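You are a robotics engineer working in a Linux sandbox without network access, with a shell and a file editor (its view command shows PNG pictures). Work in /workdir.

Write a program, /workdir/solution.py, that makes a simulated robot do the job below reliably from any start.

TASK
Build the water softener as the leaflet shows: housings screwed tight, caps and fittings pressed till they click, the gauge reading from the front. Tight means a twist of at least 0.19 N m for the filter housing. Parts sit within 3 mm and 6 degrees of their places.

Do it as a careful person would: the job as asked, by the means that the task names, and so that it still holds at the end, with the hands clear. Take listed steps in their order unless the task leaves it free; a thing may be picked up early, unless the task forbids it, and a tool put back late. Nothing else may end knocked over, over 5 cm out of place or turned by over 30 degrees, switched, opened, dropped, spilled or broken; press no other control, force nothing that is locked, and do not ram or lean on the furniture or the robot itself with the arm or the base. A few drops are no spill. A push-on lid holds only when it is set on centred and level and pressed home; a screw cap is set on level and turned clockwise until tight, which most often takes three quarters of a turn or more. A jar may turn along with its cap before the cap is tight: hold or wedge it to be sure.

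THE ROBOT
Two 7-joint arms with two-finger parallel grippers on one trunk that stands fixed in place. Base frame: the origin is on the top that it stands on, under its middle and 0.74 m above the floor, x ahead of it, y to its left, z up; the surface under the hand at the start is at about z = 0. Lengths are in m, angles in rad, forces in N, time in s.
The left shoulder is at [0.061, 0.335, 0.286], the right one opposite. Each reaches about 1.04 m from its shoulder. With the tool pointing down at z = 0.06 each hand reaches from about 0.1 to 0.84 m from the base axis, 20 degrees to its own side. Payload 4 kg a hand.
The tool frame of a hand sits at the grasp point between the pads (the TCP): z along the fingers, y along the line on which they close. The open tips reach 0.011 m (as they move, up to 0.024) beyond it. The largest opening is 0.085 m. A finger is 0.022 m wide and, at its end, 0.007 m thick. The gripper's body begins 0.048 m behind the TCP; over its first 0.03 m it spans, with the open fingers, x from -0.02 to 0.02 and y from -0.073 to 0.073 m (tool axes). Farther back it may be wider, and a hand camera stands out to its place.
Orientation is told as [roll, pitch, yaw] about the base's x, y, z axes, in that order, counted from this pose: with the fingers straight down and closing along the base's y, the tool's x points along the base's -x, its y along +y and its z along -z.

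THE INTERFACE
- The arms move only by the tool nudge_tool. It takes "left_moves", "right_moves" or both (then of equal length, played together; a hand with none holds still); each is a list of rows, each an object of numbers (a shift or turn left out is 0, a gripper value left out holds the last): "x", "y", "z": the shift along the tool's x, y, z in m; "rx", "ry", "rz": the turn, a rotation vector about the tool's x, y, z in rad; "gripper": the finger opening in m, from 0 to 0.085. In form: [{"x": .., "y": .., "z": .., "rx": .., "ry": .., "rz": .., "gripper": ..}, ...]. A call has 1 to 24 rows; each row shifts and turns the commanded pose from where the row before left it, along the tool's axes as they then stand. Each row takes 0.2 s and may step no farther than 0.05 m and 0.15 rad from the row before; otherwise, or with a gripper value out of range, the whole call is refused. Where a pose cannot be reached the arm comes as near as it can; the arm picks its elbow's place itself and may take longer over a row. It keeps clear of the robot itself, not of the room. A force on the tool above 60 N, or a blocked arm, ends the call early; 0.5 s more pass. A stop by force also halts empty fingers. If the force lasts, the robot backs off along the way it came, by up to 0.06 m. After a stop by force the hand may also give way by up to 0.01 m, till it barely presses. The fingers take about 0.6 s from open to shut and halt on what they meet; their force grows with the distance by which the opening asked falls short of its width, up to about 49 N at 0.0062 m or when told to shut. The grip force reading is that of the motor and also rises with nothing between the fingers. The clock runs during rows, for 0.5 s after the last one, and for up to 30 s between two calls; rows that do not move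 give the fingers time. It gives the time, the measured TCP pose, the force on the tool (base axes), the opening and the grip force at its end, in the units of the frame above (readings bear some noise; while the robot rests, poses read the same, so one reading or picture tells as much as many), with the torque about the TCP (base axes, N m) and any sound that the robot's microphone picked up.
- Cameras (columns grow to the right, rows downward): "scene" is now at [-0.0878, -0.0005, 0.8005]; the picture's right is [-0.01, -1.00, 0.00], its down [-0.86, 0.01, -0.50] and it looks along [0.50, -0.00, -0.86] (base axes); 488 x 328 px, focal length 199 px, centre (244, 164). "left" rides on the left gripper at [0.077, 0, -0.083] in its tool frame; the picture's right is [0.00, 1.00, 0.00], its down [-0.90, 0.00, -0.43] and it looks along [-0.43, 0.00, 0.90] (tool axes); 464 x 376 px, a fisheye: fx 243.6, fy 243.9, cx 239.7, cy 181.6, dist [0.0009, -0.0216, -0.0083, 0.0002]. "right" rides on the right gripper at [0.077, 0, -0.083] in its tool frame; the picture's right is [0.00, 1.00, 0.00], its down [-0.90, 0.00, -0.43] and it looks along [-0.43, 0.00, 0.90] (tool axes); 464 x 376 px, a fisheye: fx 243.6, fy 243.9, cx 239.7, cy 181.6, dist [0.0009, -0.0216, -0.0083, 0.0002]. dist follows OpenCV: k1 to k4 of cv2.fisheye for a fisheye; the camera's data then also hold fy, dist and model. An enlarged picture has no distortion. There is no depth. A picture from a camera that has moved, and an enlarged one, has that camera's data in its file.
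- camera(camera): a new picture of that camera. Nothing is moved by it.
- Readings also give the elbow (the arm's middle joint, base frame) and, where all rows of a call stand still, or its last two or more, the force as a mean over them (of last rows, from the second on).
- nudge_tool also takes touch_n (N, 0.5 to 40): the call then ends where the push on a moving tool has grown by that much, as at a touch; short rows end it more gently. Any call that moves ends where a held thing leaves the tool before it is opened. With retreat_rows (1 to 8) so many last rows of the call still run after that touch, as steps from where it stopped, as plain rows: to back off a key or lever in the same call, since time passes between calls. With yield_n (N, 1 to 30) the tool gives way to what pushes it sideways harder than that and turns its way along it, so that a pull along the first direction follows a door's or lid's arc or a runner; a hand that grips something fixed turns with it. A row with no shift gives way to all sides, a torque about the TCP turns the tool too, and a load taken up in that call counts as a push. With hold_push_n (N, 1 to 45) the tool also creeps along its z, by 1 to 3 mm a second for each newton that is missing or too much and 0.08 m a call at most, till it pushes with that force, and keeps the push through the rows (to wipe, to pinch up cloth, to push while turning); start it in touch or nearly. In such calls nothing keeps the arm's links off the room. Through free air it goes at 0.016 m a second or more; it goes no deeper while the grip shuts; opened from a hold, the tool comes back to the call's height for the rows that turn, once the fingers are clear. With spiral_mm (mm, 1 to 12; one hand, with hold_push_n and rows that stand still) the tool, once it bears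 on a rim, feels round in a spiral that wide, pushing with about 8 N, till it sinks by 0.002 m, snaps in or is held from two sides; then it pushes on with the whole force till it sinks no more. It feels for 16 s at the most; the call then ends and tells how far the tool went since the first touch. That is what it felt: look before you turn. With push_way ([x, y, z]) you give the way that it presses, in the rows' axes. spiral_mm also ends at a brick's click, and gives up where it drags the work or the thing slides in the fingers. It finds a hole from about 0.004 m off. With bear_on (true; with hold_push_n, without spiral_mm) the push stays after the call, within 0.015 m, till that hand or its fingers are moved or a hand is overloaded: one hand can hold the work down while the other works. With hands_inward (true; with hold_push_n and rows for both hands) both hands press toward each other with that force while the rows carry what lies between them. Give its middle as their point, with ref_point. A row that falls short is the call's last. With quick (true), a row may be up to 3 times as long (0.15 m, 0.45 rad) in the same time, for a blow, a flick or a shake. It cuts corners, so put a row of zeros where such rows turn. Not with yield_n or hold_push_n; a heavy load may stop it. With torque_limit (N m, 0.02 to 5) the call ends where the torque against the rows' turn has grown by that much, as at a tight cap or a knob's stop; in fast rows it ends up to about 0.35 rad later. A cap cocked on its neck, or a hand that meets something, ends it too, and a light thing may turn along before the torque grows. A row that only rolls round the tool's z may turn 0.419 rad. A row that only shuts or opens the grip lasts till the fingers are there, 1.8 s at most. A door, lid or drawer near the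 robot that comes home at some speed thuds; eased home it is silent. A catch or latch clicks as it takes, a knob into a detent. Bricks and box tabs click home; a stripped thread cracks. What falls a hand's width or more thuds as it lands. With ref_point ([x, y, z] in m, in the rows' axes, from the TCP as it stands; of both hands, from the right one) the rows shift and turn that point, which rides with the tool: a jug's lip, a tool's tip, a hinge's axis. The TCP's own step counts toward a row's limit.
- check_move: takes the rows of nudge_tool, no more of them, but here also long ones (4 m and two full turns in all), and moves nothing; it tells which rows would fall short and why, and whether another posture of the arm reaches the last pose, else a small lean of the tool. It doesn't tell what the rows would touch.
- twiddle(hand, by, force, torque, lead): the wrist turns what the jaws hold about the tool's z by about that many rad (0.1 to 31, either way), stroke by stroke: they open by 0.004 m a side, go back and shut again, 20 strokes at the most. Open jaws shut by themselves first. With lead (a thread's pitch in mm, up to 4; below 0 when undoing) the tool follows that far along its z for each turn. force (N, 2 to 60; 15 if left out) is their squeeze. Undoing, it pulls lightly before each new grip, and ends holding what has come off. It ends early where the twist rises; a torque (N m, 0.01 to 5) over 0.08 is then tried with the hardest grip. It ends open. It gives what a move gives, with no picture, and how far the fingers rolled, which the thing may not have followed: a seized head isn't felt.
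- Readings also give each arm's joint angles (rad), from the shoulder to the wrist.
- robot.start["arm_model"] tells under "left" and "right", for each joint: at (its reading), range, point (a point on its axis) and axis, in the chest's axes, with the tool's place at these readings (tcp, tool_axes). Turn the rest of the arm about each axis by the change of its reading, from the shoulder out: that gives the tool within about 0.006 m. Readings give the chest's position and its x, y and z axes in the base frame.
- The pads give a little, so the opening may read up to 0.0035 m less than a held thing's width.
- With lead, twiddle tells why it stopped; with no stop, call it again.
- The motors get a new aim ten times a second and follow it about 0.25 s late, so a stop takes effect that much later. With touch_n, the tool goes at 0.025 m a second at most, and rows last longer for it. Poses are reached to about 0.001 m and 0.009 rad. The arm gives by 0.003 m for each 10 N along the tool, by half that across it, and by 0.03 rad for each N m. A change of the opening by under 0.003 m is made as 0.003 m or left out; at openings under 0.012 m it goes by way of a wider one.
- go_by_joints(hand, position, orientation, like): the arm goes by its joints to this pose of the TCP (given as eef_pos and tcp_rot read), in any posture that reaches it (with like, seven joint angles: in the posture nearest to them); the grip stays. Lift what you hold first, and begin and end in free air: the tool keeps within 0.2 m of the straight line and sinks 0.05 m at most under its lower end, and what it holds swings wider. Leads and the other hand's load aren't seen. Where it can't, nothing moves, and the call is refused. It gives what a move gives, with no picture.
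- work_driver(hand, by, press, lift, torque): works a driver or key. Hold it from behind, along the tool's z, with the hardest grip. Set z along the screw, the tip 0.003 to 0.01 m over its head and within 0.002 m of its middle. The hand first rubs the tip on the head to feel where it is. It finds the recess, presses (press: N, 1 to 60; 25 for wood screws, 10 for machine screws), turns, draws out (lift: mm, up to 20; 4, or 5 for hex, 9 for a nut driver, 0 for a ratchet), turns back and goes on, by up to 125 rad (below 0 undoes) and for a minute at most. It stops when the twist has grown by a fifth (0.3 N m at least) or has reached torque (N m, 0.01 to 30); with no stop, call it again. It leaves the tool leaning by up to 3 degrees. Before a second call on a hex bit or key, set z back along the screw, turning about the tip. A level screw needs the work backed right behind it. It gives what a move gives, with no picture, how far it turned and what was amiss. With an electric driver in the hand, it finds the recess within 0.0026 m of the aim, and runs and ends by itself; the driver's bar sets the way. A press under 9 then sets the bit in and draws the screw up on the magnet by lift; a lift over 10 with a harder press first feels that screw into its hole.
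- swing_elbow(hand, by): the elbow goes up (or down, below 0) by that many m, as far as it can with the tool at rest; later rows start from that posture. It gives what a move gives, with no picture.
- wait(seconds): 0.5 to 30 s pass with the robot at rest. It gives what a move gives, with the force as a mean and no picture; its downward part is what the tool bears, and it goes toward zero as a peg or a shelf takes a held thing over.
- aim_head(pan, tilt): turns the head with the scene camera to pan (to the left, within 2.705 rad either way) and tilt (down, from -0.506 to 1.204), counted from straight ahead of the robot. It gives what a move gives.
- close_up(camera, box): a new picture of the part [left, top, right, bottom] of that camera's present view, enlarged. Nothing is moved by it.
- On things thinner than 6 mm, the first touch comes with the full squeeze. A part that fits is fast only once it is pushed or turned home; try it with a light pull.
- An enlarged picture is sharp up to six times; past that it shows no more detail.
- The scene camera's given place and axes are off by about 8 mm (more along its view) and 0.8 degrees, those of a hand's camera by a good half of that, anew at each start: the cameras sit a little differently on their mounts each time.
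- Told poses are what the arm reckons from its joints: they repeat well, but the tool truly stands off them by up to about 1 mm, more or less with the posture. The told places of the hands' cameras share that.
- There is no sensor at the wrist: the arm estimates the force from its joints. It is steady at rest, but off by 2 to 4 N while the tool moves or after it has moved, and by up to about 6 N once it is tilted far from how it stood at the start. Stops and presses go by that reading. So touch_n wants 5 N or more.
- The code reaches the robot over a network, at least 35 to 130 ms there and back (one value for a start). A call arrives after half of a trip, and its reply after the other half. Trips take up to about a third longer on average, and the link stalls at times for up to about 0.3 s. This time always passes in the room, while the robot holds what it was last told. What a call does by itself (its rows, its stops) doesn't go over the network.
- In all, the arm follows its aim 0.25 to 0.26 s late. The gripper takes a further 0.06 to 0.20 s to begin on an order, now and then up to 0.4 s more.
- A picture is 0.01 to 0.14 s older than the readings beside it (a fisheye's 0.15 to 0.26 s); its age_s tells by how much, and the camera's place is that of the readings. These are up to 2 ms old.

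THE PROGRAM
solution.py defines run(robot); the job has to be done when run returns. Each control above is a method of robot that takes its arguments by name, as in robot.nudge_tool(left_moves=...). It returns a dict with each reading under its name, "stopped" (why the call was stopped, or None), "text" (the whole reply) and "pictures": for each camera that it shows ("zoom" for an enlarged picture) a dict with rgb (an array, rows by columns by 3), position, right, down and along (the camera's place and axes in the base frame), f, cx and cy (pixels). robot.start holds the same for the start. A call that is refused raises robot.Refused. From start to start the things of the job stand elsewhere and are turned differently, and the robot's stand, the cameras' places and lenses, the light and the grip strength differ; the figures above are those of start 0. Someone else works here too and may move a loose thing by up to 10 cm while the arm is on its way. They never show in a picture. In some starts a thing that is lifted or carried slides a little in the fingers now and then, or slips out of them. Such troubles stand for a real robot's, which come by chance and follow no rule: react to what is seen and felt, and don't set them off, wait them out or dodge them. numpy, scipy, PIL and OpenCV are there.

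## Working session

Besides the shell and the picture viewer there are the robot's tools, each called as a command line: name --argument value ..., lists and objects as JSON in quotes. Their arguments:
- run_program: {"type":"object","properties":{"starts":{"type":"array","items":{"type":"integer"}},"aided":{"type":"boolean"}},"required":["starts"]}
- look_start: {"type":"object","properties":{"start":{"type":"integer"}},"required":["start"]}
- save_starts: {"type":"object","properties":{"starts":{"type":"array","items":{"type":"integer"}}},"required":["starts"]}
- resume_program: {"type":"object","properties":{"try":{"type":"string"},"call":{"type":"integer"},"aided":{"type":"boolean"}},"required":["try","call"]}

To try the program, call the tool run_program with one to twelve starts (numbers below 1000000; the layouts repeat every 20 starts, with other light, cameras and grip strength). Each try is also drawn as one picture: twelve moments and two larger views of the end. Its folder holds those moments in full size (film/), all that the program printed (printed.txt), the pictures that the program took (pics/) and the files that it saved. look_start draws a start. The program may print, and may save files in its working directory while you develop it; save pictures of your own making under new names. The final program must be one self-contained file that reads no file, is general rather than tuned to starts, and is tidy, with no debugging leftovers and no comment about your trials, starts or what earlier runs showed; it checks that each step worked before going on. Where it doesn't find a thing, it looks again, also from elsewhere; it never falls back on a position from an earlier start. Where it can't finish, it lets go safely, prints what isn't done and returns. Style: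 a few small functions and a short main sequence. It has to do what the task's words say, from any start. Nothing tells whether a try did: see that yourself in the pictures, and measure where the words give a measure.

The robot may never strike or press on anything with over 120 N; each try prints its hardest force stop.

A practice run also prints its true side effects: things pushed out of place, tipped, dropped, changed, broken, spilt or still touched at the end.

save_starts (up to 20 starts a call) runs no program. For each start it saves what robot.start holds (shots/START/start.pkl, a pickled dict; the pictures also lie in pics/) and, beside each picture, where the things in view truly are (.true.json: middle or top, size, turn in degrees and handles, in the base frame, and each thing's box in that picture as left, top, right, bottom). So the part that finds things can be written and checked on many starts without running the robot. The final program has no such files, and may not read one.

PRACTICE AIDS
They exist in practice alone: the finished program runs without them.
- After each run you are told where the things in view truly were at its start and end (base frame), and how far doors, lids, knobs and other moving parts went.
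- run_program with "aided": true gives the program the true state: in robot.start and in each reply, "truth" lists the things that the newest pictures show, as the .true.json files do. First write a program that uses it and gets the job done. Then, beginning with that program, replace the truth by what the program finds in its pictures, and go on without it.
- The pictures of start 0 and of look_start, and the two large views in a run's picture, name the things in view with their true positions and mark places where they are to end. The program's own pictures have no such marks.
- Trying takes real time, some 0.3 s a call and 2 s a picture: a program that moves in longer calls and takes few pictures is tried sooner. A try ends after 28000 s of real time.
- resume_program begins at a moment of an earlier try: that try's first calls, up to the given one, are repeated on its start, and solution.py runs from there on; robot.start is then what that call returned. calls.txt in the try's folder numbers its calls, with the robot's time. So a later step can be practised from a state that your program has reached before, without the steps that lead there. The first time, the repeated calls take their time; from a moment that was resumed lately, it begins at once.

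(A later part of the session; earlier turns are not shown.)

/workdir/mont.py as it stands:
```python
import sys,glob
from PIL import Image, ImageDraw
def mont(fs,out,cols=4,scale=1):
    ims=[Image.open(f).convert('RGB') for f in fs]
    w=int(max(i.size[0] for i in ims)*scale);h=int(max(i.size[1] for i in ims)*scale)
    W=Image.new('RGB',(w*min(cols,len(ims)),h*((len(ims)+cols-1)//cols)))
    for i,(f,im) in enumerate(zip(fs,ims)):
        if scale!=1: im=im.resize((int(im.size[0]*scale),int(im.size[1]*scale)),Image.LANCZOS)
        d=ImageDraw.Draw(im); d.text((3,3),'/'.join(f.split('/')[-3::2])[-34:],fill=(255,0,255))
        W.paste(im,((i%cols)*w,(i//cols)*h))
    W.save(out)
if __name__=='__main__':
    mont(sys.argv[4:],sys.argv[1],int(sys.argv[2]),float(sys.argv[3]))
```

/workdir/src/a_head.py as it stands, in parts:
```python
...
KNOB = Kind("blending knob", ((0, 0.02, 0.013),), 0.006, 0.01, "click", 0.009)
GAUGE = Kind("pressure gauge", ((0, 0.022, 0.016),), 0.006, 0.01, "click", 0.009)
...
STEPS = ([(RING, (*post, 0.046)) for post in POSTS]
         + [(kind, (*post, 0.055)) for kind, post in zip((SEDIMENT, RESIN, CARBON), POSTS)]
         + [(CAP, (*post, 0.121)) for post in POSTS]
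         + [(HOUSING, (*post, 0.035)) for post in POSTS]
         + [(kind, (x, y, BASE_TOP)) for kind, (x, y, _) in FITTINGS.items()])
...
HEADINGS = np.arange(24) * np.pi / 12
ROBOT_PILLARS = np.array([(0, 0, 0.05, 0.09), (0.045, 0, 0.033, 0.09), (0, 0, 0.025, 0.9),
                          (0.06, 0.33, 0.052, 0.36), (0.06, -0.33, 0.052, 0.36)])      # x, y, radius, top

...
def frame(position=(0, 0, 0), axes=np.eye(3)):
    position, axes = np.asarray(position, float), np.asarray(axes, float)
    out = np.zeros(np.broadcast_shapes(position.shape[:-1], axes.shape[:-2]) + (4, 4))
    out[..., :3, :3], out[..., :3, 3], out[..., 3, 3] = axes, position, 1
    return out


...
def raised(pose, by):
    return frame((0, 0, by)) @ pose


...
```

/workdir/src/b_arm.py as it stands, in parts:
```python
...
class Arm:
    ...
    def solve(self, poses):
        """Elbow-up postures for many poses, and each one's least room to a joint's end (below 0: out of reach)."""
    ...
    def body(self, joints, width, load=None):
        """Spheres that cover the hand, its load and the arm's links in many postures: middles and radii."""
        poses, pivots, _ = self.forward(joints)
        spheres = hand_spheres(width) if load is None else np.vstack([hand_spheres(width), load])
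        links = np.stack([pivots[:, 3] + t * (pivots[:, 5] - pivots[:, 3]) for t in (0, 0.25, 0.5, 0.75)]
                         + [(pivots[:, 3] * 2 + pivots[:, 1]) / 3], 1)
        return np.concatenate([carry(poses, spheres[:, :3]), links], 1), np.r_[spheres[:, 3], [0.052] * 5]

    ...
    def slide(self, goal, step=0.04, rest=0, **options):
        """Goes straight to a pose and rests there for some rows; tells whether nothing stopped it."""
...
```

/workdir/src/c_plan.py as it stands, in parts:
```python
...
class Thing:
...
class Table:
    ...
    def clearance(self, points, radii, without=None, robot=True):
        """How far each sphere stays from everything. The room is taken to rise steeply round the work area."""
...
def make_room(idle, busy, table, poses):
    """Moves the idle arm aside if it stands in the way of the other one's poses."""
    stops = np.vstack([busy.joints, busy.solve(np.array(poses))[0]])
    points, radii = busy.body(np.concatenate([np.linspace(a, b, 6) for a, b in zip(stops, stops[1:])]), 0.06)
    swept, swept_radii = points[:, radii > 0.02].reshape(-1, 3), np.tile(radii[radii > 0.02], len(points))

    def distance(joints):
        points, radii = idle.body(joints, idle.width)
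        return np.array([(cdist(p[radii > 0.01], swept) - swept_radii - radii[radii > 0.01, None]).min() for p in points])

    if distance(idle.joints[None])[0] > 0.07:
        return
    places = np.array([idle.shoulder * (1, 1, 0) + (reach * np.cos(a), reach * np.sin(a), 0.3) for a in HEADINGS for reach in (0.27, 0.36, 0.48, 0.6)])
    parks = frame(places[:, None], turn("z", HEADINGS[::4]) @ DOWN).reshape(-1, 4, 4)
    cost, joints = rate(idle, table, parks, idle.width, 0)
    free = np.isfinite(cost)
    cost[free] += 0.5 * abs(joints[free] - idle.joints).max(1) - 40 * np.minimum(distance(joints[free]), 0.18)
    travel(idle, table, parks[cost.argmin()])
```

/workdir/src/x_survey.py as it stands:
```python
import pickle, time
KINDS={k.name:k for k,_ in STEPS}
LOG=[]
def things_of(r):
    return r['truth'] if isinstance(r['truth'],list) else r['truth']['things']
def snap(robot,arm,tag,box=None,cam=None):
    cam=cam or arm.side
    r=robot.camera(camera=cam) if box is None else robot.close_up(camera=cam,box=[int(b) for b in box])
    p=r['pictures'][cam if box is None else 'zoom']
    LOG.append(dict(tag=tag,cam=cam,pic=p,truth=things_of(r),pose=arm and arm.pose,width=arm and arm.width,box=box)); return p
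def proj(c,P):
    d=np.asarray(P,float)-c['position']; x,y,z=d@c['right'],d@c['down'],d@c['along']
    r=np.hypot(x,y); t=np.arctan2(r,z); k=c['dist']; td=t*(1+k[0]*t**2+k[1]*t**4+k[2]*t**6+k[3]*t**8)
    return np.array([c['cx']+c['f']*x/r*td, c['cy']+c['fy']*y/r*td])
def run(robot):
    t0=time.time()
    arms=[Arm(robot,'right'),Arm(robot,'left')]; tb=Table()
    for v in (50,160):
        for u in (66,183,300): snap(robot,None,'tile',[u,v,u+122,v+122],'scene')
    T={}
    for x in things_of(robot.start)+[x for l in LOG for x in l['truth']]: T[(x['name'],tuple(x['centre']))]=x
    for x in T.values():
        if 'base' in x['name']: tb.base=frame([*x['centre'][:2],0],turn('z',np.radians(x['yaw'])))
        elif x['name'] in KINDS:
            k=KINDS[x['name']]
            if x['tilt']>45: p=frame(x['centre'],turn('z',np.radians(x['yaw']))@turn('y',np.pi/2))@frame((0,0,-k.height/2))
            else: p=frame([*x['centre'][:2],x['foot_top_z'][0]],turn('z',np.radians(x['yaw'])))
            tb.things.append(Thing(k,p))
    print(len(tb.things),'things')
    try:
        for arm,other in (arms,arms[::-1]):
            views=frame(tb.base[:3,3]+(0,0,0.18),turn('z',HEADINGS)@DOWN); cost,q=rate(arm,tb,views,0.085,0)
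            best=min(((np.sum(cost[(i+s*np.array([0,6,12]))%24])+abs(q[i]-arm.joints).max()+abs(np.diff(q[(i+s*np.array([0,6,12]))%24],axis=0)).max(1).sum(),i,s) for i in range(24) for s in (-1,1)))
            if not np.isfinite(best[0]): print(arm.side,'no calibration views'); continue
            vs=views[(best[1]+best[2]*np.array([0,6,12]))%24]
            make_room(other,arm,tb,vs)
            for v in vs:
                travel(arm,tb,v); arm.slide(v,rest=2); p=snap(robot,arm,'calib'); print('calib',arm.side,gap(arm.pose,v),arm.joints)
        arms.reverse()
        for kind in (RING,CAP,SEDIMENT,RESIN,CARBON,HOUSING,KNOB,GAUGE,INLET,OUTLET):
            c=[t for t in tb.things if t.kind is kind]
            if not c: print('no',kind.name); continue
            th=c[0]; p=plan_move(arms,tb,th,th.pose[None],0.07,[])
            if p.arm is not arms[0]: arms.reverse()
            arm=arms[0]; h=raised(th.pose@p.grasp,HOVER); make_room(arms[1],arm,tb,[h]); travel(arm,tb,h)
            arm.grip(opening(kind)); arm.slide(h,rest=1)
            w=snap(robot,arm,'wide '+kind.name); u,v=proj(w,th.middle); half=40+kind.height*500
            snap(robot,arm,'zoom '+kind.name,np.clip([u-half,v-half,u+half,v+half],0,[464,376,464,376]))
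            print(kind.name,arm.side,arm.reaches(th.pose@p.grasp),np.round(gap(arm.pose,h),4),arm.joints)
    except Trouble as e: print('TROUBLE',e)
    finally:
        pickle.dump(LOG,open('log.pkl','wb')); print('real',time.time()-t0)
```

run_program --starts '[3,7,12,0]' --aided true

```text
start 3: the program ran to its end; ended at 63 s after 60 calls; force stops 0; side effects: none; picture: runs/015_start3/film.png
truly, at the start (base frame, m): softener base middle [0.444, 0.158, 0.043], turned 48.0 degrees; sealing ring middle [0.552, 0.389, 0.009], turned -135.0 degrees; sediment cartridge middle [0.643, 0.297, 0.041], turned -135.0 degrees; sealing ring middle [0.605, 0.442, 0.009], turned -135.0 degrees; resin cartridge middle [0.697, 0.35, 0.041], turned -135.0 degrees; sealing ring middle [0.658, 0.495, 0.009], turned -135.0 degrees; carbon cartridge middle [0.75, 0.403, 0.041], turned -135.0 degrees; cartridge cap middle [0.595, 0.345, 0.011], turned -135.0 degrees; filter housing middle [0.224, -0.099, 0.06], turned -133.0 degrees; cartridge cap middle [0.648, 0.398, 0.011], turned -135.0 degrees; filter housing middle [0.169, -0.173, 0.06], turned -133.0 degrees; cartridge cap middle [0.701, 0.451, 0.011], turned -135.0 degrees; filter housing middle [0.277, -0.182, 0.06], turned -133.0 degrees; inlet nipple middle [0.185, 0.216, 0.009], turned -100.0 degrees; outlet nipple middle [0.108, -0.033, 0.013], turned 48.0 degrees; pressure gauge middle [0.09, -0.111, 0.015], turned -133.0 degrees
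truly, at the end (base frame, m): softener base middle [0.444, 0.158, 0.043], turned 48.0 degrees; sealing ring middle [0.552, 0.389, 0.009], turned -135.0 degrees; sediment cartridge middle [0.643, 0.297, 0.041], turned -135.0 degrees; sealing ring middle [0.605, 0.442, 0.009], turned -135.0 degrees; resin cartridge middle [0.697, 0.35, 0.041], turned -135.0 degrees; sealing ring middle [0.658, 0.495, 0.009], turned -135.0 degrees; carbon cartridge middle [0.75, 0.403, 0.041], turned -135.0 degrees; cartridge cap middle [0.595, 0.345, 0.011], turned -135.0 degrees; filter housing middle [0.224, -0.099, 0.06], turned -133.0 degrees; cartridge cap middle [0.648, 0.398, 0.011], turned -135.0 degrees; filter housing middle [0.169, -0.173, 0.06], turned -133.0 degrees; cartridge cap middle [0.701, 0.451, 0.011], turned -135.0 degrees; filter housing middle [0.277, -0.182, 0.06], turned -133.0 degrees; inlet nipple middle [0.185, 0.216, 0.009], turned -100.0 degrees; outlet nipple middle [0.108, -0.033, 0.013], turned 48.0 degrees; pressure gauge middle [0.09, -0.111, 0.015], turned -133.0 degrees
15 things
calib right (np.float64(0.00029999999999998545), 0.0026903151065371866) [ 0.874  0.85  -0.065  0.96   0.049  1.332  2.475]
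calib right (np.float64(0.00033166247903550347), 0.003603853820830233) [ 0.897  0.852 -0.01   0.956  0.007  1.337  0.93 ]
calib right (np.float64(0.0005477225575051565), 0.004025547927595013) [ 0.902  0.846  0.005  0.965 -0.009  1.328 -0.632]
calib left (np.float64(0.0003162277660168558), 0.001197551196597416) [ 0.442  0.403  0.031  1.792 -0.016  0.948 -2.499]
calib left (np.float64(0.0004472135954999459), 0.006398342296419739) [ 0.419  0.407  0.     1.787  0.002  0.951 -0.948]
calib left (np.float64(0.0002449489742783135), 0.00039510239319531077) [0.419 0.403 0.002 1.791 0.    0.948 0.628]
sealing ring left True [0.0004 0.003 ] [-0.124  0.667 -0.002  1.628 -0.002  0.846  0.386]
cartridge cap left True [0.0007 0.0049] [-0.04   0.738 -0.014  1.468  0.01   0.939  0.55 ]
sediment cartridge left True [0.0005 0.0047] [ 0.054  0.794  0.002  1.216 -0.005  1.131 -0.049]
resin cartridge left True [0.0002 0.0069] [-0.031  0.929  0.007  0.935 -0.007  1.279 -0.218]
carbon cartridge left True [0.0005 0.0045] [-0.106  1.131  0.007  0.499 -0.009  1.513 -0.41 ]
TROUBLE the arm did not get there
real 44.29764652252197

start 7: the program ran to its end; ended at 0 s after 6 calls; force stops 0; side effects: none; picture: runs/015_start7/film.png
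truly, at the start (base frame, m): softener base middle [0.393, 0.164, 0.043], turned 72.0 degrees; sealing ring middle [0.552, 0.389, 0.009], turned -135.0 degrees; sediment cartridge middle [0.643, 0.297, 0.041], turned -135.0 degrees; sealing ring middle [0.605, 0.442, 0.009], turned -135.0 degrees; resin cartridge middle [0.697, 0.35, 0.041], turned -135.0 degrees; sealing ring middle [0.658, 0.495, 0.009], turned -135.0 degrees; carbon cartridge middle [0.75, 0.403, 0.041], turned -135.0 degrees; cartridge cap middle [0.595, 0.345, 0.011], turned -135.0 degrees; filter housing middle [0.219, -0.078, 0.06], turned -126.0 degrees; cartridge cap middle [0.648, 0.398, 0.011], turned -135.0 degrees; filter housing middle [0.173, -0.158, 0.06], turned -126.0 degrees; cartridge cap middle [0.701, 0.451, 0.011], turned -135.0 degrees; filter housing middle [0.281, -0.154, 0.06], turned -126.0 degrees; inlet nipple middle [0.152, 0.144, 0.009], turned 76.0 degrees; outlet nipple middle [0.132, 0.013, 0.012], turned -50.0 degrees; pressure gauge middle [0.087, -0.105, 0.015], turned -126.0 degrees
truly, at the end (base frame, m): softener base middle [0.393, 0.164, 0.043], turned 72.0 degrees; sealing ring middle [0.552, 0.389, 0.009], turned -135.0 degrees; sediment cartridge middle [0.643, 0.297, 0.041], turned -135.0 degrees; sealing ring middle [0.605, 0.442, 0.009], turned -135.0 degrees; resin cartridge middle [0.697, 0.35, 0.041], turned -135.0 degrees; sealing ring middle [0.658, 0.495, 0.009], turned -135.0 degrees; carbon cartridge middle [0.75, 0.403, 0.041], turned -135.0 degrees; cartridge cap middle [0.595, 0.345, 0.011], turned -135.0 degrees; filter housing middle [0.219, -0.078, 0.06], turned -126.0 degrees; cartridge cap middle [0.648, 0.398, 0.011], turned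 -135.0 degrees; filter housing middle [0.173, -0.158, 0.06], turned -126.0 degrees; cartridge cap middle [0.701, 0.451, 0.011], turned -135.0 degrees; filter housing middle [0.281, -0.154, 0.06], turned -126.0 degrees; inlet nipple middle [0.152, 0.144, 0.009], turned 76.0 degrees; outlet nipple middle [0.132, 0.013, 0.012], turned -50.0 degrees; pressure gauge middle [0.087, -0.105, 0.015], turned -126.0 degrees
15 things
TROUBLE no free way for the hand
real 1.694845199584961

start 12: the program ran to its end; ended at 23 s after 20 calls; force stops 0; side effects: none; picture: runs/015_start12/film.png
truly, at the start (base frame, m): softener base middle [0.178, 0.063, 0.043], turned -99.0 degrees; sealing ring middle [0.165, 0.315, 0.009], turned -90.0 degrees; sediment cartridge middle [0.295, 0.315, 0.041], turned -90.0 degrees; sealing ring middle [0.165, 0.39, 0.009], turned -90.0 degrees; resin cartridge middle [0.295, 0.39, 0.041], turned -90.0 degrees; sealing ring middle [0.165, 0.465, 0.009], turned -90.0 degrees; carbon cartridge middle [0.295, 0.465, 0.041], turned -90.0 degrees; cartridge cap middle [0.227, 0.315, 0.011], turned -90.0 degrees; filter housing middle [0.269, -0.243, 0.06], turned -88.0 degrees; cartridge cap middle [0.227, 0.39, 0.011], turned -90.0 degrees; filter housing middle [0.282, -0.334, 0.06], turned -88.0 degrees; cartridge cap middle [0.227, 0.465, 0.011], turned -90.0 degrees; filter housing middle [0.365, -0.264, 0.06], turned -88.0 degrees; inlet nipple middle [0.114, -0.123, 0.009], turned 59.0 degrees; outlet nipple middle [0.026, -0.184, 0.009], turned -127.0 degrees; pressure gauge middle [0.183, -0.346, 0.015], turned -88.0 degrees
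truly, at the end (base frame, m): softener base middle [0.178, 0.063, 0.043], turned -99.0 degrees; sealing ring middle [0.165, 0.315, 0.009], turned -90.0 degrees; sediment cartridge middle [0.295, 0.315, 0.041], turned -90.0 degrees; sealing ring middle [0.165, 0.39, 0.009], turned -90.0 degrees; resin cartridge middle [0.295, 0.39, 0.041], turned -90.0 degrees; sealing ring middle [0.165, 0.465, 0.009], turned -90.0 degrees; carbon cartridge middle [0.295, 0.465, 0.041], turned -90.0 degrees; cartridge cap middle [0.227, 0.315, 0.011], turned -90.0 degrees; filter housing middle [0.269, -0.243, 0.06], turned -88.0 degrees; cartridge cap middle [0.227, 0.39, 0.011], turned -90.0 degrees; filter housing middle [0.282, -0.334, 0.06], turned -88.0 degrees; cartridge cap middle [0.227, 0.465, 0.011], turned -90.0 degrees; filter housing middle [0.365, -0.264, 0.06], turned -88.0 degrees; inlet nipple middle [0.114, -0.123, 0.009], turned 59.0 degrees; outlet nipple middle [0.026, -0.184, 0.009], turned -127.0 degrees; pressure gauge middle [0.183, -0.346, 0.015], turned -88.0 degrees
15 things
calib right (np.float64(0.0007071067811865482), 0.0) [ 1.244  0.384 -0.042  1.824  0.021  0.934  1.845]
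calib right (np.float64(0.00046904157598233866), 0.004838603757756436) [ 1.299  0.384  0.035  1.822 -0.019  0.935  0.319]
calib right (np.float64(0.00042426406871191776), 0.006651629978406704) [ 1.274  0.382 -0.002  1.824 -0.003  0.935 -1.269]
TROUBLE the arm did not get there
real 15.626039266586304

start 0: the program ran to its end; ended at 1 s after 6 calls; force stops 0; side effects: none; picture: runs/015_start0/film.png
truly, at the start (base frame, m): softener base middle [0.409, -0.153, 0.043], turned 131.0 degrees; sealing ring middle [0.177, -0.014, 0.009], turned -45.0 degrees; sediment cartridge middle [0.269, 0.078, 0.041], turned -45.0 degrees; sealing ring middle [0.124, 0.039, 0.009], turned -45.0 degrees; resin cartridge middle [0.216, 0.131, 0.041], turned -45.0 degrees; sealing ring middle [0.071, 0.092, 0.009], turned -45.0 degrees; carbon cartridge middle [0.163, 0.184, 0.041], turned -45.0 degrees; cartridge cap middle [0.221, 0.03, 0.011], turned -45.0 degrees; filter housing middle [0.662, -0.309, 0.06], turned -49.0 degrees; cartridge cap middle [0.168, 0.083, 0.011], turned -45.0 degrees; filter housing middle [0.73, -0.372, 0.06], turned -49.0 degrees; cartridge cap middle [0.115, 0.136, 0.011], turned -45.0 degrees; filter housing middle [0.75, -0.265, 0.06], turned -49.0 degrees; inlet nipple middle [0.398, -0.375, 0.009], turned -60.0 degrees; outlet nipple middle [0.458, -0.426, 0.009], turned 97.0 degrees; pressure gauge middle [0.66, -0.443, 0.015], turned -49.0 degrees
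truly, at the end (base frame, m): softener base middle [0.409, -0.153, 0.043], turned 131.0 degrees; sealing ring middle [0.177, -0.014, 0.009], turned -45.0 degrees; sediment cartridge middle [0.269, 0.078, 0.041], turned -45.0 degrees; sealing ring middle [0.124, 0.039, 0.009], turned -45.0 degrees; resin cartridge middle [0.216, 0.131, 0.041], turned -45.0 degrees; sealing ring middle [0.071, 0.092, 0.009], turned -45.0 degrees; carbon cartridge middle [0.163, 0.184, 0.041], turned -45.0 degrees; cartridge cap middle [0.221, 0.03, 0.011], turned -45.0 degrees; filter housing middle [0.662, -0.309, 0.06], turned -49.0 degrees; cartridge cap middle [0.168, 0.083, 0.011], turned -45.0 degrees; filter housing middle [0.73, -0.372, 0.06], turned -49.0 degrees; cartridge cap middle [0.115, 0.136, 0.011], turned -45.0 degrees; filter housing middle [0.75, -0.265, 0.06], turned -49.0 degrees; inlet nipple middle [0.398, -0.375, 0.009], turned -60.0 degrees; outlet nipple middle [0.458, -0.426, 0.009], turned 97.0 degrees; pressure gauge middle [0.66, -0.443, 0.015], turned -49.0 degrees
15 things
TROUBLE no free way for the hand
real 1.8056576251983643
```

```bash
cd /workdir; for d in $(ls -d runs/*|tail -4); do echo $d; ls $d; cat $d/printed.txt | cut -c1-200; done
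```

```text
runs/015_start0
calls.txt
film
film.png
log.pkl
pics
printed.txt
solution.py
15 things
TROUBLE no free way for the hand
real 1.8056576251983643
runs/015_start12
calls.txt
film
film.png
log.pkl
pics
printed.txt
solution.py
15 things
calib right (np.float64(0.0007071067811865482), 0.0) [ 1.244  0.384 -0.042  1.824  0.021  0.934  1.845]
calib right (np.float64(0.00046904157598233866), 0.004838603757756436) [ 1.299  0.384  0.035  1.822 -0.019  0.935  0.319]
calib right (np.float64(0.00042426406871191776), 0.006651629978406704) [ 1.274  0.382 -0.002  1.824 -0.003  0.935 -1.269]
TROUBLE the arm did not get there
real 15.626039266586304
runs/015_start3
calls.txt
film
film.png
log.pkl
pics
printed.txt
solution.py
15 things
calib right (np.float64(0.00029999999999998545), 0.0026903151065371866) [ 0.874  0.85  -0.065  0.96   0.049  1.332  2.475]
calib right (np.float64(0.00033166247903550347), 0.003603853820830233) [ 0.897  0.852 -0.01   0.956  0.007  1.337  0.93 ]
calib right (np.float64(0.0005477225575051565), 0.004025547927595013) [ 0.902  0.846  0.005  0.965 -0.009  1.328 -0.632]
calib left (np.float64(0.0003162277660168558), 0.001197551196597416) [ 0.442  0.403  0.031  1.792 -0.016  0.948 -2.499]
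calib left (np.float64(0.0004472135954999459), 0.006398342296419739) [ 0.419  0.407  0.     1.787  0.002  0.951 -0.948]
calib left (np.float64(0.0002449489742783135), 0.00039510239319531077) [0.419 0.403 0.002 1.791 0.    0.948 0.628]
sealing ring left True [0.0004 0.003 ] [-0.124  0.667 -0.002  1.628 -0.002  0.846  0.386]
cartridge cap left True [0.0007 0.0049] [-0.04   0.738 -0.014  1.468  0.01   0.939  0.55 ]
sediment cartridge left True [0.0005 0.0047] [ 0.054  0.794  0.002  1.216 -0.005  1.131 -0.049]
resin cartridge left True [0.0002 0.0069] [-0.031  0.929  0.007  0.935 -0.007  1.279 -0.218]
carbon cartridge left True [0.0005 0.0045] [-0.106  1.131  0.007  0.499 -0.009  1.513 -0.41 ]
TROUBLE the arm did not get there
real 44.29764652252197
runs/015_start7
calls.txt
film
film.png
log.pkl
pics
printed.txt
solution.py
15 things
TROUBLE no free way for the hand
real 1.694845199584961
```

```bash
cd /workdir && cat > src/z_dev.py <<'EOF'


# ---- development logger
import pickle, time, sys
LOG=[]; TRACE=open('trace.txt','w')
def note(*a):
    print(*a,file=TRACE); TRACE.flush()
def things_of(r):
    t=r.get('truth'); return [] if t is None else t if isinstance(t,list) else t['things']
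np.set_printoptions(precision=4,suppress=True,linewidth=200)
class Spy:
    def __init__(s,robot): s.r=robot; s.start=robot.start; s.Refused=robot.Refused; s.n=0; s.last=robot.start
    def __getattr__(s,name):
        def call(**kw):
            side=kw.get('hand') or ('left' if 'left_moves' in kw else 'right' if 'right_moves' in kw else None)
            f=sys._getframe(1); who=[]
            while f and f.f_code.co_name!='run' and len(who)<4: who.append(f.f_code.co_name); f=f.f_back
            args={k:(len(v) if 'moves' in k else np.round(v,3).tolist() if not isinstance(v,str) else v) for k,v in kw.items() if k not in('hand','push_way')}
            head='<'.join(w for w in who if w not in('nudge','<genexpr>','<listcomp>'))
            try: r=getattr(s.r,name)(**kw)
            except s.r.Refused as e: note('  REFUSED',head,side,args,e); raise
            s.n+=1
            if 'time' in r: s.last=r
            if name in('camera','close_up'):
                LOG.append(dict(n=s.n,who=head,cam=kw['camera'],box=kw.get('box'),pic=r['pictures'][kw['camera'] if name=='camera' else 'zoom'],truth=things_of(r),
                                read={k:v for k,v in s.last.items() if k not in('pictures','text','truth','arm_model')}))
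                note(s.n,'  picture',len(LOG)-1,head,kw['camera'],kw.get('box',''))
            elif name=='check_move': note(s.n,'  check',head,r['text'][:160])
            elif side:
                if name=='go_by_joints': args={'like':np.round(kw['like'],2).tolist(),'got':np.round(r[side+'_joint angles'],2).tolist()}
                extra={k:str(v)[:110] for k,v in r.items() if not k.startswith(('left_','right_','chest','head','time','truth','pictures','text','stopped'))}
                note(s.n,r['time'],side[0].upper(),head,{k:v for k,v in args.items() if 'moves' not in k} or '',r[side+'_eef_pos'],r[side+'_tcp_rot'],'F',r[side+'_ft_force'],'Mz',r[side+'_moment'][2],'w',r[side+'_gripper_width'],r[side+'_grip_force'],
                     ('STOP '+r['stopped'].replace('the force on the tool changed by as much as was asked','touch').split(';')[0]) if r['stopped'] else '',extra or '',
                     r['text'].split('\n')[0][:200] if name=='twiddle' or 'spiral_mm' in kw else '')
            return r
        return call
_run=run
def run(robot):
    t0=time.time()
    try: _run(Spy(robot))
    finally:
        for l in LOG:
            l['pic']=dict(l['pic']); l['pic']['rgb']=cv2.imencode('.png',l['pic']['rgb'])[1]
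        pickle.dump(LOG,open('log.pkl','wb')); note('real',time.time()-t0,'cpu',time.process_time())
EOF
python - <<'EOF'
import re
s=open('/workdir/src/x_survey.py').read()
a=s.index('import pickle'); b=s.index('def proj')
s='''KINDS={k.name:k for k,_ in STEPS}
SEEN=[]
def snap(robot,arm,tag,box=None,cam=None):
    cam=cam or arm.side
    r=robot.camera(camera=cam) if box is None else robot.close_up(camera=cam,box=[int(b) for b in box])
    LOG[-1]['tag']=tag; SEEN.extend(things_of(r))
    return r['pictures'][cam if box is None else 'zoom']
'''+s[b:]
s=s.replace("[x for l in LOG for x in l['truth']]","SEEN").replace("    t0=time.time()\n","").replace("    finally:\n        pickle.dump(LOG,open('log.pkl','wb')); print('real',time.time()-t0)\n","")
s=s.replace("    try:\n        for arm,other","    try:\n        for arm in arms: withdraw(arm,tb)\n        for arm,other").replace("print('calib'","note('calib'").replace("print(kind.name,arm.side","note(kind.name,arm.side")
s=s.replace("    print(len(tb.things),'things')","    if not any(t.kind is KNOB for t in tb.things): tb.things.append(Thing(KNOB,[t for t in tb.things if t.kind is GAUGE][0].pose@frame((0.058,0.03,0))))")
open('/workdir/src/x_survey.py','w').write(s)
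s=open('/workdir/src/c_plan.py').read()
s+='''def withdraw(arm, table):
    """Draws the hand from wherever it starts up and in, to the space over the work area."""
    pose = raised(arm.aim, max(0.3 - arm.aim[2, 3], 0))
    inward = (table.base[:3, 3] + arm.shoulder) / 2 - pose[:3, 3]
    poses = frame(pose[:3, 3] + np.outer(np.arange(8) / 10, inward * (1, 1, 0)), pose[:3, :3])
    clear = table.clearance(*arm.body(arm.solve(poses)[0], arm.width), robot=False).min(1)
    arm.slide(poses[np.minimum(clear, 0.04).argmax()])


'''
open('/workdir/src/c_plan.py','w').write(s)
EOF
cat src/a_head.py src/b_arm.py src/c_plan.py src/x_survey.py src/z_dev.py > solution.py; cat runs/015_start12/calls.txt | tail -8;  cat runs/015_start3/calls.txt | tail -8; python mont.py tmp/a.png 1 1 runs/015_start12/film.png
```

```text
11 11.0 s nudge_tool
12 11.1 s camera
13 16.5 s go_by_joints
14 18.0 s nudge_tool
15 18.2 s camera
16 19.7 s go_by_joints
17 21.2 s go_by_joints
18 22.5 s go_by_joints
51 56.2 s nudge_tool
52 57.1 s nudge_tool
53 57.2 s camera
54 57.3 s close_up
55 57.4 s check_move
56 59.4 s go_by_joints
57 61.4 s go_by_joints
58 63.2 s go_by_joints
```

run_program --starts '[3,12]' --aided true

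```text
start 3: the program ran to its end; ended at 65 s after 62 calls; force stops 0; side effects: none; picture: runs/016_start3/film.png
truly, at the start (base frame, m): softener base middle [0.444, 0.158, 0.043], turned 48.0 degrees; sealing ring middle [0.552, 0.389, 0.009], turned -135.0 degrees; sediment cartridge middle [0.643, 0.297, 0.041], turned -135.0 degrees; sealing ring middle [0.605, 0.442, 0.009], turned -135.0 degrees; resin cartridge middle [0.697, 0.35, 0.041], turned -135.0 degrees; sealing ring middle [0.658, 0.495, 0.009], turned -135.0 degrees; carbon cartridge middle [0.75, 0.403, 0.041], turned -135.0 degrees; cartridge cap middle [0.595, 0.345, 0.011], turned -135.0 degrees; filter housing middle [0.224, -0.099, 0.06], turned -133.0 degrees; cartridge cap middle [0.648, 0.398, 0.011], turned -135.0 degrees; filter housing middle [0.169, -0.173, 0.06], turned -133.0 degrees; cartridge cap middle [0.701, 0.451, 0.011], turned -135.0 degrees; filter housing middle [0.277, -0.182, 0.06], turned -133.0 degrees; inlet nipple middle [0.185, 0.216, 0.009], turned -100.0 degrees; outlet nipple middle [0.108, -0.033, 0.013], turned 48.0 degrees; pressure gauge middle [0.09, -0.111, 0.015], turned -133.0 degrees
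truly, at the end (base frame, m): softener base middle [0.444, 0.158, 0.043], turned 48.0 degrees; sealing ring middle [0.552, 0.389, 0.009], turned -135.0 degrees; sediment cartridge middle [0.643, 0.297, 0.041], turned -135.0 degrees; sealing ring middle [0.605, 0.442, 0.009], turned -135.0 degrees; resin cartridge middle [0.697, 0.35, 0.041], turned -135.0 degrees; sealing ring middle [0.658, 0.495, 0.009], turned -135.0 degrees; carbon cartridge middle [0.75, 0.403, 0.041], turned -135.0 degrees; cartridge cap middle [0.595, 0.345, 0.011], turned -135.0 degrees; filter housing middle [0.224, -0.099, 0.06], turned -133.0 degrees; cartridge cap middle [0.648, 0.398, 0.011], turned -135.0 degrees; filter housing middle [0.169, -0.173, 0.06], turned -133.0 degrees; cartridge cap middle [0.701, 0.451, 0.011], turned -135.0 degrees; filter housing middle [0.277, -0.182, 0.06], turned -133.0 degrees; inlet nipple middle [0.185, 0.216, 0.009], turned -100.0 degrees; outlet nipple middle [0.108, -0.033, 0.013], turned 48.0 degrees; pressure gauge middle [0.09, -0.111, 0.015], turned -133.0 degrees
TROUBLE the arm did not get there

start 12: the program ran to its end; ended at 25 s after 22 calls; force stops 0; side effects: none; picture: runs/016_start12/film.png
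truly, at the start (base frame, m): softener base middle [0.178, 0.063, 0.043], turned -99.0 degrees; sealing ring middle [0.165, 0.315, 0.009], turned -90.0 degrees; sediment cartridge middle [0.295, 0.315, 0.041], turned -90.0 degrees; sealing ring middle [0.165, 0.39, 0.009], turned -90.0 degrees; resin cartridge middle [0.295, 0.39, 0.041], turned -90.0 degrees; sealing ring middle [0.165, 0.465, 0.009], turned -90.0 degrees; carbon cartridge middle [0.295, 0.465, 0.041], turned -90.0 degrees; cartridge cap middle [0.227, 0.315, 0.011], turned -90.0 degrees; filter housing middle [0.269, -0.243, 0.06], turned -88.0 degrees; cartridge cap middle [0.227, 0.39, 0.011], turned -90.0 degrees; filter housing middle [0.282, -0.334, 0.06], turned -88.0 degrees; cartridge cap middle [0.227, 0.465, 0.011], turned -90.0 degrees; filter housing middle [0.365, -0.264, 0.06], turned -88.0 degrees; inlet nipple middle [0.114, -0.123, 0.009], turned 59.0 degrees; outlet nipple middle [0.026, -0.184, 0.009], turned -127.0 degrees; pressure gauge middle [0.183, -0.346, 0.015], turned -88.0 degrees
truly, at the end (base frame, m): softener base middle [0.178, 0.063, 0.043], turned -99.0 degrees; sealing ring middle [0.165, 0.315, 0.009], turned -90.0 degrees; sediment cartridge middle [0.295, 0.315, 0.041], turned -90.0 degrees; sealing ring middle [0.165, 0.39, 0.009], turned -90.0 degrees; resin cartridge middle [0.295, 0.39, 0.041], turned -90.0 degrees; sealing ring middle [0.165, 0.465, 0.009], turned -90.0 degrees; carbon cartridge middle [0.295, 0.465, 0.041], turned -90.0 degrees; cartridge cap middle [0.227, 0.315, 0.011], turned -90.0 degrees; filter housing middle [0.269, -0.243, 0.06], turned -88.0 degrees; cartridge cap middle [0.227, 0.39, 0.011], turned -90.0 degrees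; filter housing middle [0.282, -0.334, 0.06], turned -88.0 degrees; cartridge cap middle [0.227, 0.465, 0.011], turned -90.0 degrees; filter housing middle [0.365, -0.264, 0.06], turned -88.0 degrees; inlet nipple middle [0.114, -0.123, 0.009], turned 59.0 degrees; outlet nipple middle [0.026, -0.184, 0.009], turned -127.0 degrees; pressure gauge middle [0.183, -0.346, 0.015], turned -88.0 degrees
TROUBLE the arm did not get there
```

```bash
cd /workdir; for d in $(ls -d runs/*|tail -2); do echo $d; tail -12 $d/trace.txt | cut -c1-330; done
```

```text
runs/016_start12
14   picture 7 snap right 
calib right (np.float64(0.0001732050807569087), 0.00551471467235726) [ 1.307  0.384  0.047  1.822 -0.026  0.937  0.326]
15 18.9 R swing<travel {'like': [1.28, 0.38, -0.0, 1.82, 0.0, 0.94, -1.28], 'got': [1.28, 0.38, 0.01, 1.83, -0.0, 0.93, -1.27]} [0.1783, 0.0631, 0.1799] [-0.003, 0.0, 3.14] F [0.4, 1.3, -1.3] Mz 0.02 w 0.0851 0.0   
16 20.1 R slide  [0.1784, 0.0631, 0.1799] [-0.003, 0.0, 3.14] F [0.4, 1.2, -1.2] Mz 0.02 w 0.0851 0.1  {"right joints allow a turn about the tool's z of": '[2.443, -5.411]'} 
17   picture 8 snap right 
calib right (np.float64(0.0004242640687119374), 0.003396548771130932) [ 1.279  0.382  0.007  1.826 -0.005  0.93  -1.271]
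  REFUSED swing<travel<make_room right {'position': [-0.18, 0.086, 0.3], 'orientation': [0.0, 0.0, -2.094], 'like': [2.094, 0.42, 0.0, 1.345, 0.0, 1.377, -1.047]} it found no way there; nothing moved
18 21.9 R swing<travel<make_room {'like': [1.48, 0.39, 0.01, 1.71, -0.0, 1.04, -1.22], 'got': [1.45, 0.39, -0.02, 1.71, 0.01, 1.03, -1.23]} [0.1006, 0.1005, 0.2059] [-0.005, -0.002, -2.889] F [0.4, 0.8, 0.3] Mz 0.15 w 0.0851 0.1   
19 23.3 R swing<travel<make_room {'like': [1.7, 0.4, 0.0, 1.58, -0.0, 1.16, -1.16], 'got': [1.68, 0.4, -0.02, 1.58, 0.01, 1.16, -1.17]} [0.0, 0.12, 0.2386] [-0.002, 0.002, -2.601] F [-0.4, 1.9, -1.9] Mz 0.09 w 0.0851 0.0   
20 24.6 R swing<travel<make_room {'like': [1.9, 0.41, 0.0, 1.46, -0.0, 1.27, -1.1], 'got': [1.87, 0.41, -0.03, 1.46, 0.01, 1.27, -1.11]} [-0.0912, 0.1131, 0.2694] [-0.004, 0.002, -2.344] F [0.1, 0.5, -0.4] Mz 0.05 w 0.0851 0.0   
  REFUSED swing<travel<make_room right {'position': [-0.18, 0.086, 0.3], 'orientation': [0.0, 0.0, -2.094], 'like': [2.094, 0.42, 0.0, 1.345, 0.0, 1.377, -1.047]} it found no way there; nothing moved
real 18.05824637413025 cpu 0.58276888
runs/016_start3
53 57.4 L grip  [0.7499, 0.4028, 0.1365] [0.0, -0.002, -2.62] F [-1.2, -0.9, 0.3] Mz 0.11 w 0.0493 0.1  {"left joints allow a turn about the tool's z of": '[3.665, -2.793]'} 
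54 58.4 L slide  [0.7499, 0.4027, 0.1365] [0.0, -0.002, -2.62] F [-1.2, -1.1, 0.3] Mz 0.11 w 0.0493 0.0  {"left joints allow a turn about the tool's z of": '[3.665, -2.793]'} 
55   picture 20 snap left 
56   picture 21 snap left [163, 94, 316, 247]
57   check reaches every row is in reach
carbon cartridge left True [0.0005 0.0028] [-0.099  1.127  0.033  0.506 -0.031  1.51  -0.407]
  REFUSED swing<travel<make_room right {'position': [-0.075, -0.096, 0.3], 'orientation': [0.0, 0.0, -1.047], 'like': [2.094, -0.07, 0.0, 1.951, -0.0, 1.26, -0.0]} it found no way there; nothing moved
58 60.6 R swing<travel<make_room {'like': [0.92, -0.07, 0.02, 1.95, -0.0, 1.26, -1.19], 'got': [0.86, -0.07, -0.04, 1.95, -0.0, 1.26, -1.18]} [0.2262, -0.1178, 0.3003] [-0.003, 0.0, 2.855] F [0.3, 1.8, 1.3] Mz 0.12 w 0.0851 0.0   
59 62.6 R swing<travel<make_room {'like': [1.35, -0.07, 0.01, 1.95, -0.0, 1.26, -0.76], 'got': [1.23, -0.07, -0.1, 1.95, -0.01, 1.26, -0.74]} [0.1217, -0.0678, 0.2999] [-0.002, -0.002, -2.564] F [0.8, 1.4, 2.3] Mz -0.05 w 0.0851 0.1   
60 64.5 R swing<travel<make_room {'like': [1.72, -0.07, 0.01, 1.95, -0.0, 1.26, -0.38], 'got': [1.64, -0.07, -0.07, 1.95, -0.0, 1.26, -0.37]} [0.0198, -0.0628, 0.2997] [0.003, 0.0, -1.801] F [0.3, 1.1, 1.5] Mz -0.04 w 0.0851 0.0   
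  REFUSED swing<travel<make_room right {'position': [-0.075, -0.096, 0.3], 'orientation': [0.0, 0.0, -1.047], 'like': [2.094, -0.07, 0.0, 1.951, -0.0, 1.26, -0.0]} it found no way there; nothing moved
real 51.06785488128662 cpu 0.93491985
```

```bash
cd /workdir && python - <<'EOF'
s=open('src/a_head.py').read()
s=s.replace("(0, 0, 0.025, 0.9),\n","(0, 0, 0.03, 0.9), (-0.08, 0, 0.06, 0.9),\n"); open('src/a_head.py','w').write(s)
s=open('src/c_plan.py').read()
s=s.replace("    parks = frame(places[:, None]","    places = places[(places[:, 0] > 0.17) | (places[:, 1] / idle.shoulder[1] > 0.5)]\n    parks = frame(places[:, None]"); open('src/c_plan.py','w').write(s)
s=open('src/z_dev.py').read()
s=s.replace("('left_','right_','chest'","('left_','right_','left joints','right joints','chest'"); open('src/z_dev.py','w').write(s)
EOF
cat src/a_head.py src/b_arm.py src/c_plan.py src/x_survey.py src/z_dev.py > solution.py
```

```text
(no output)
```

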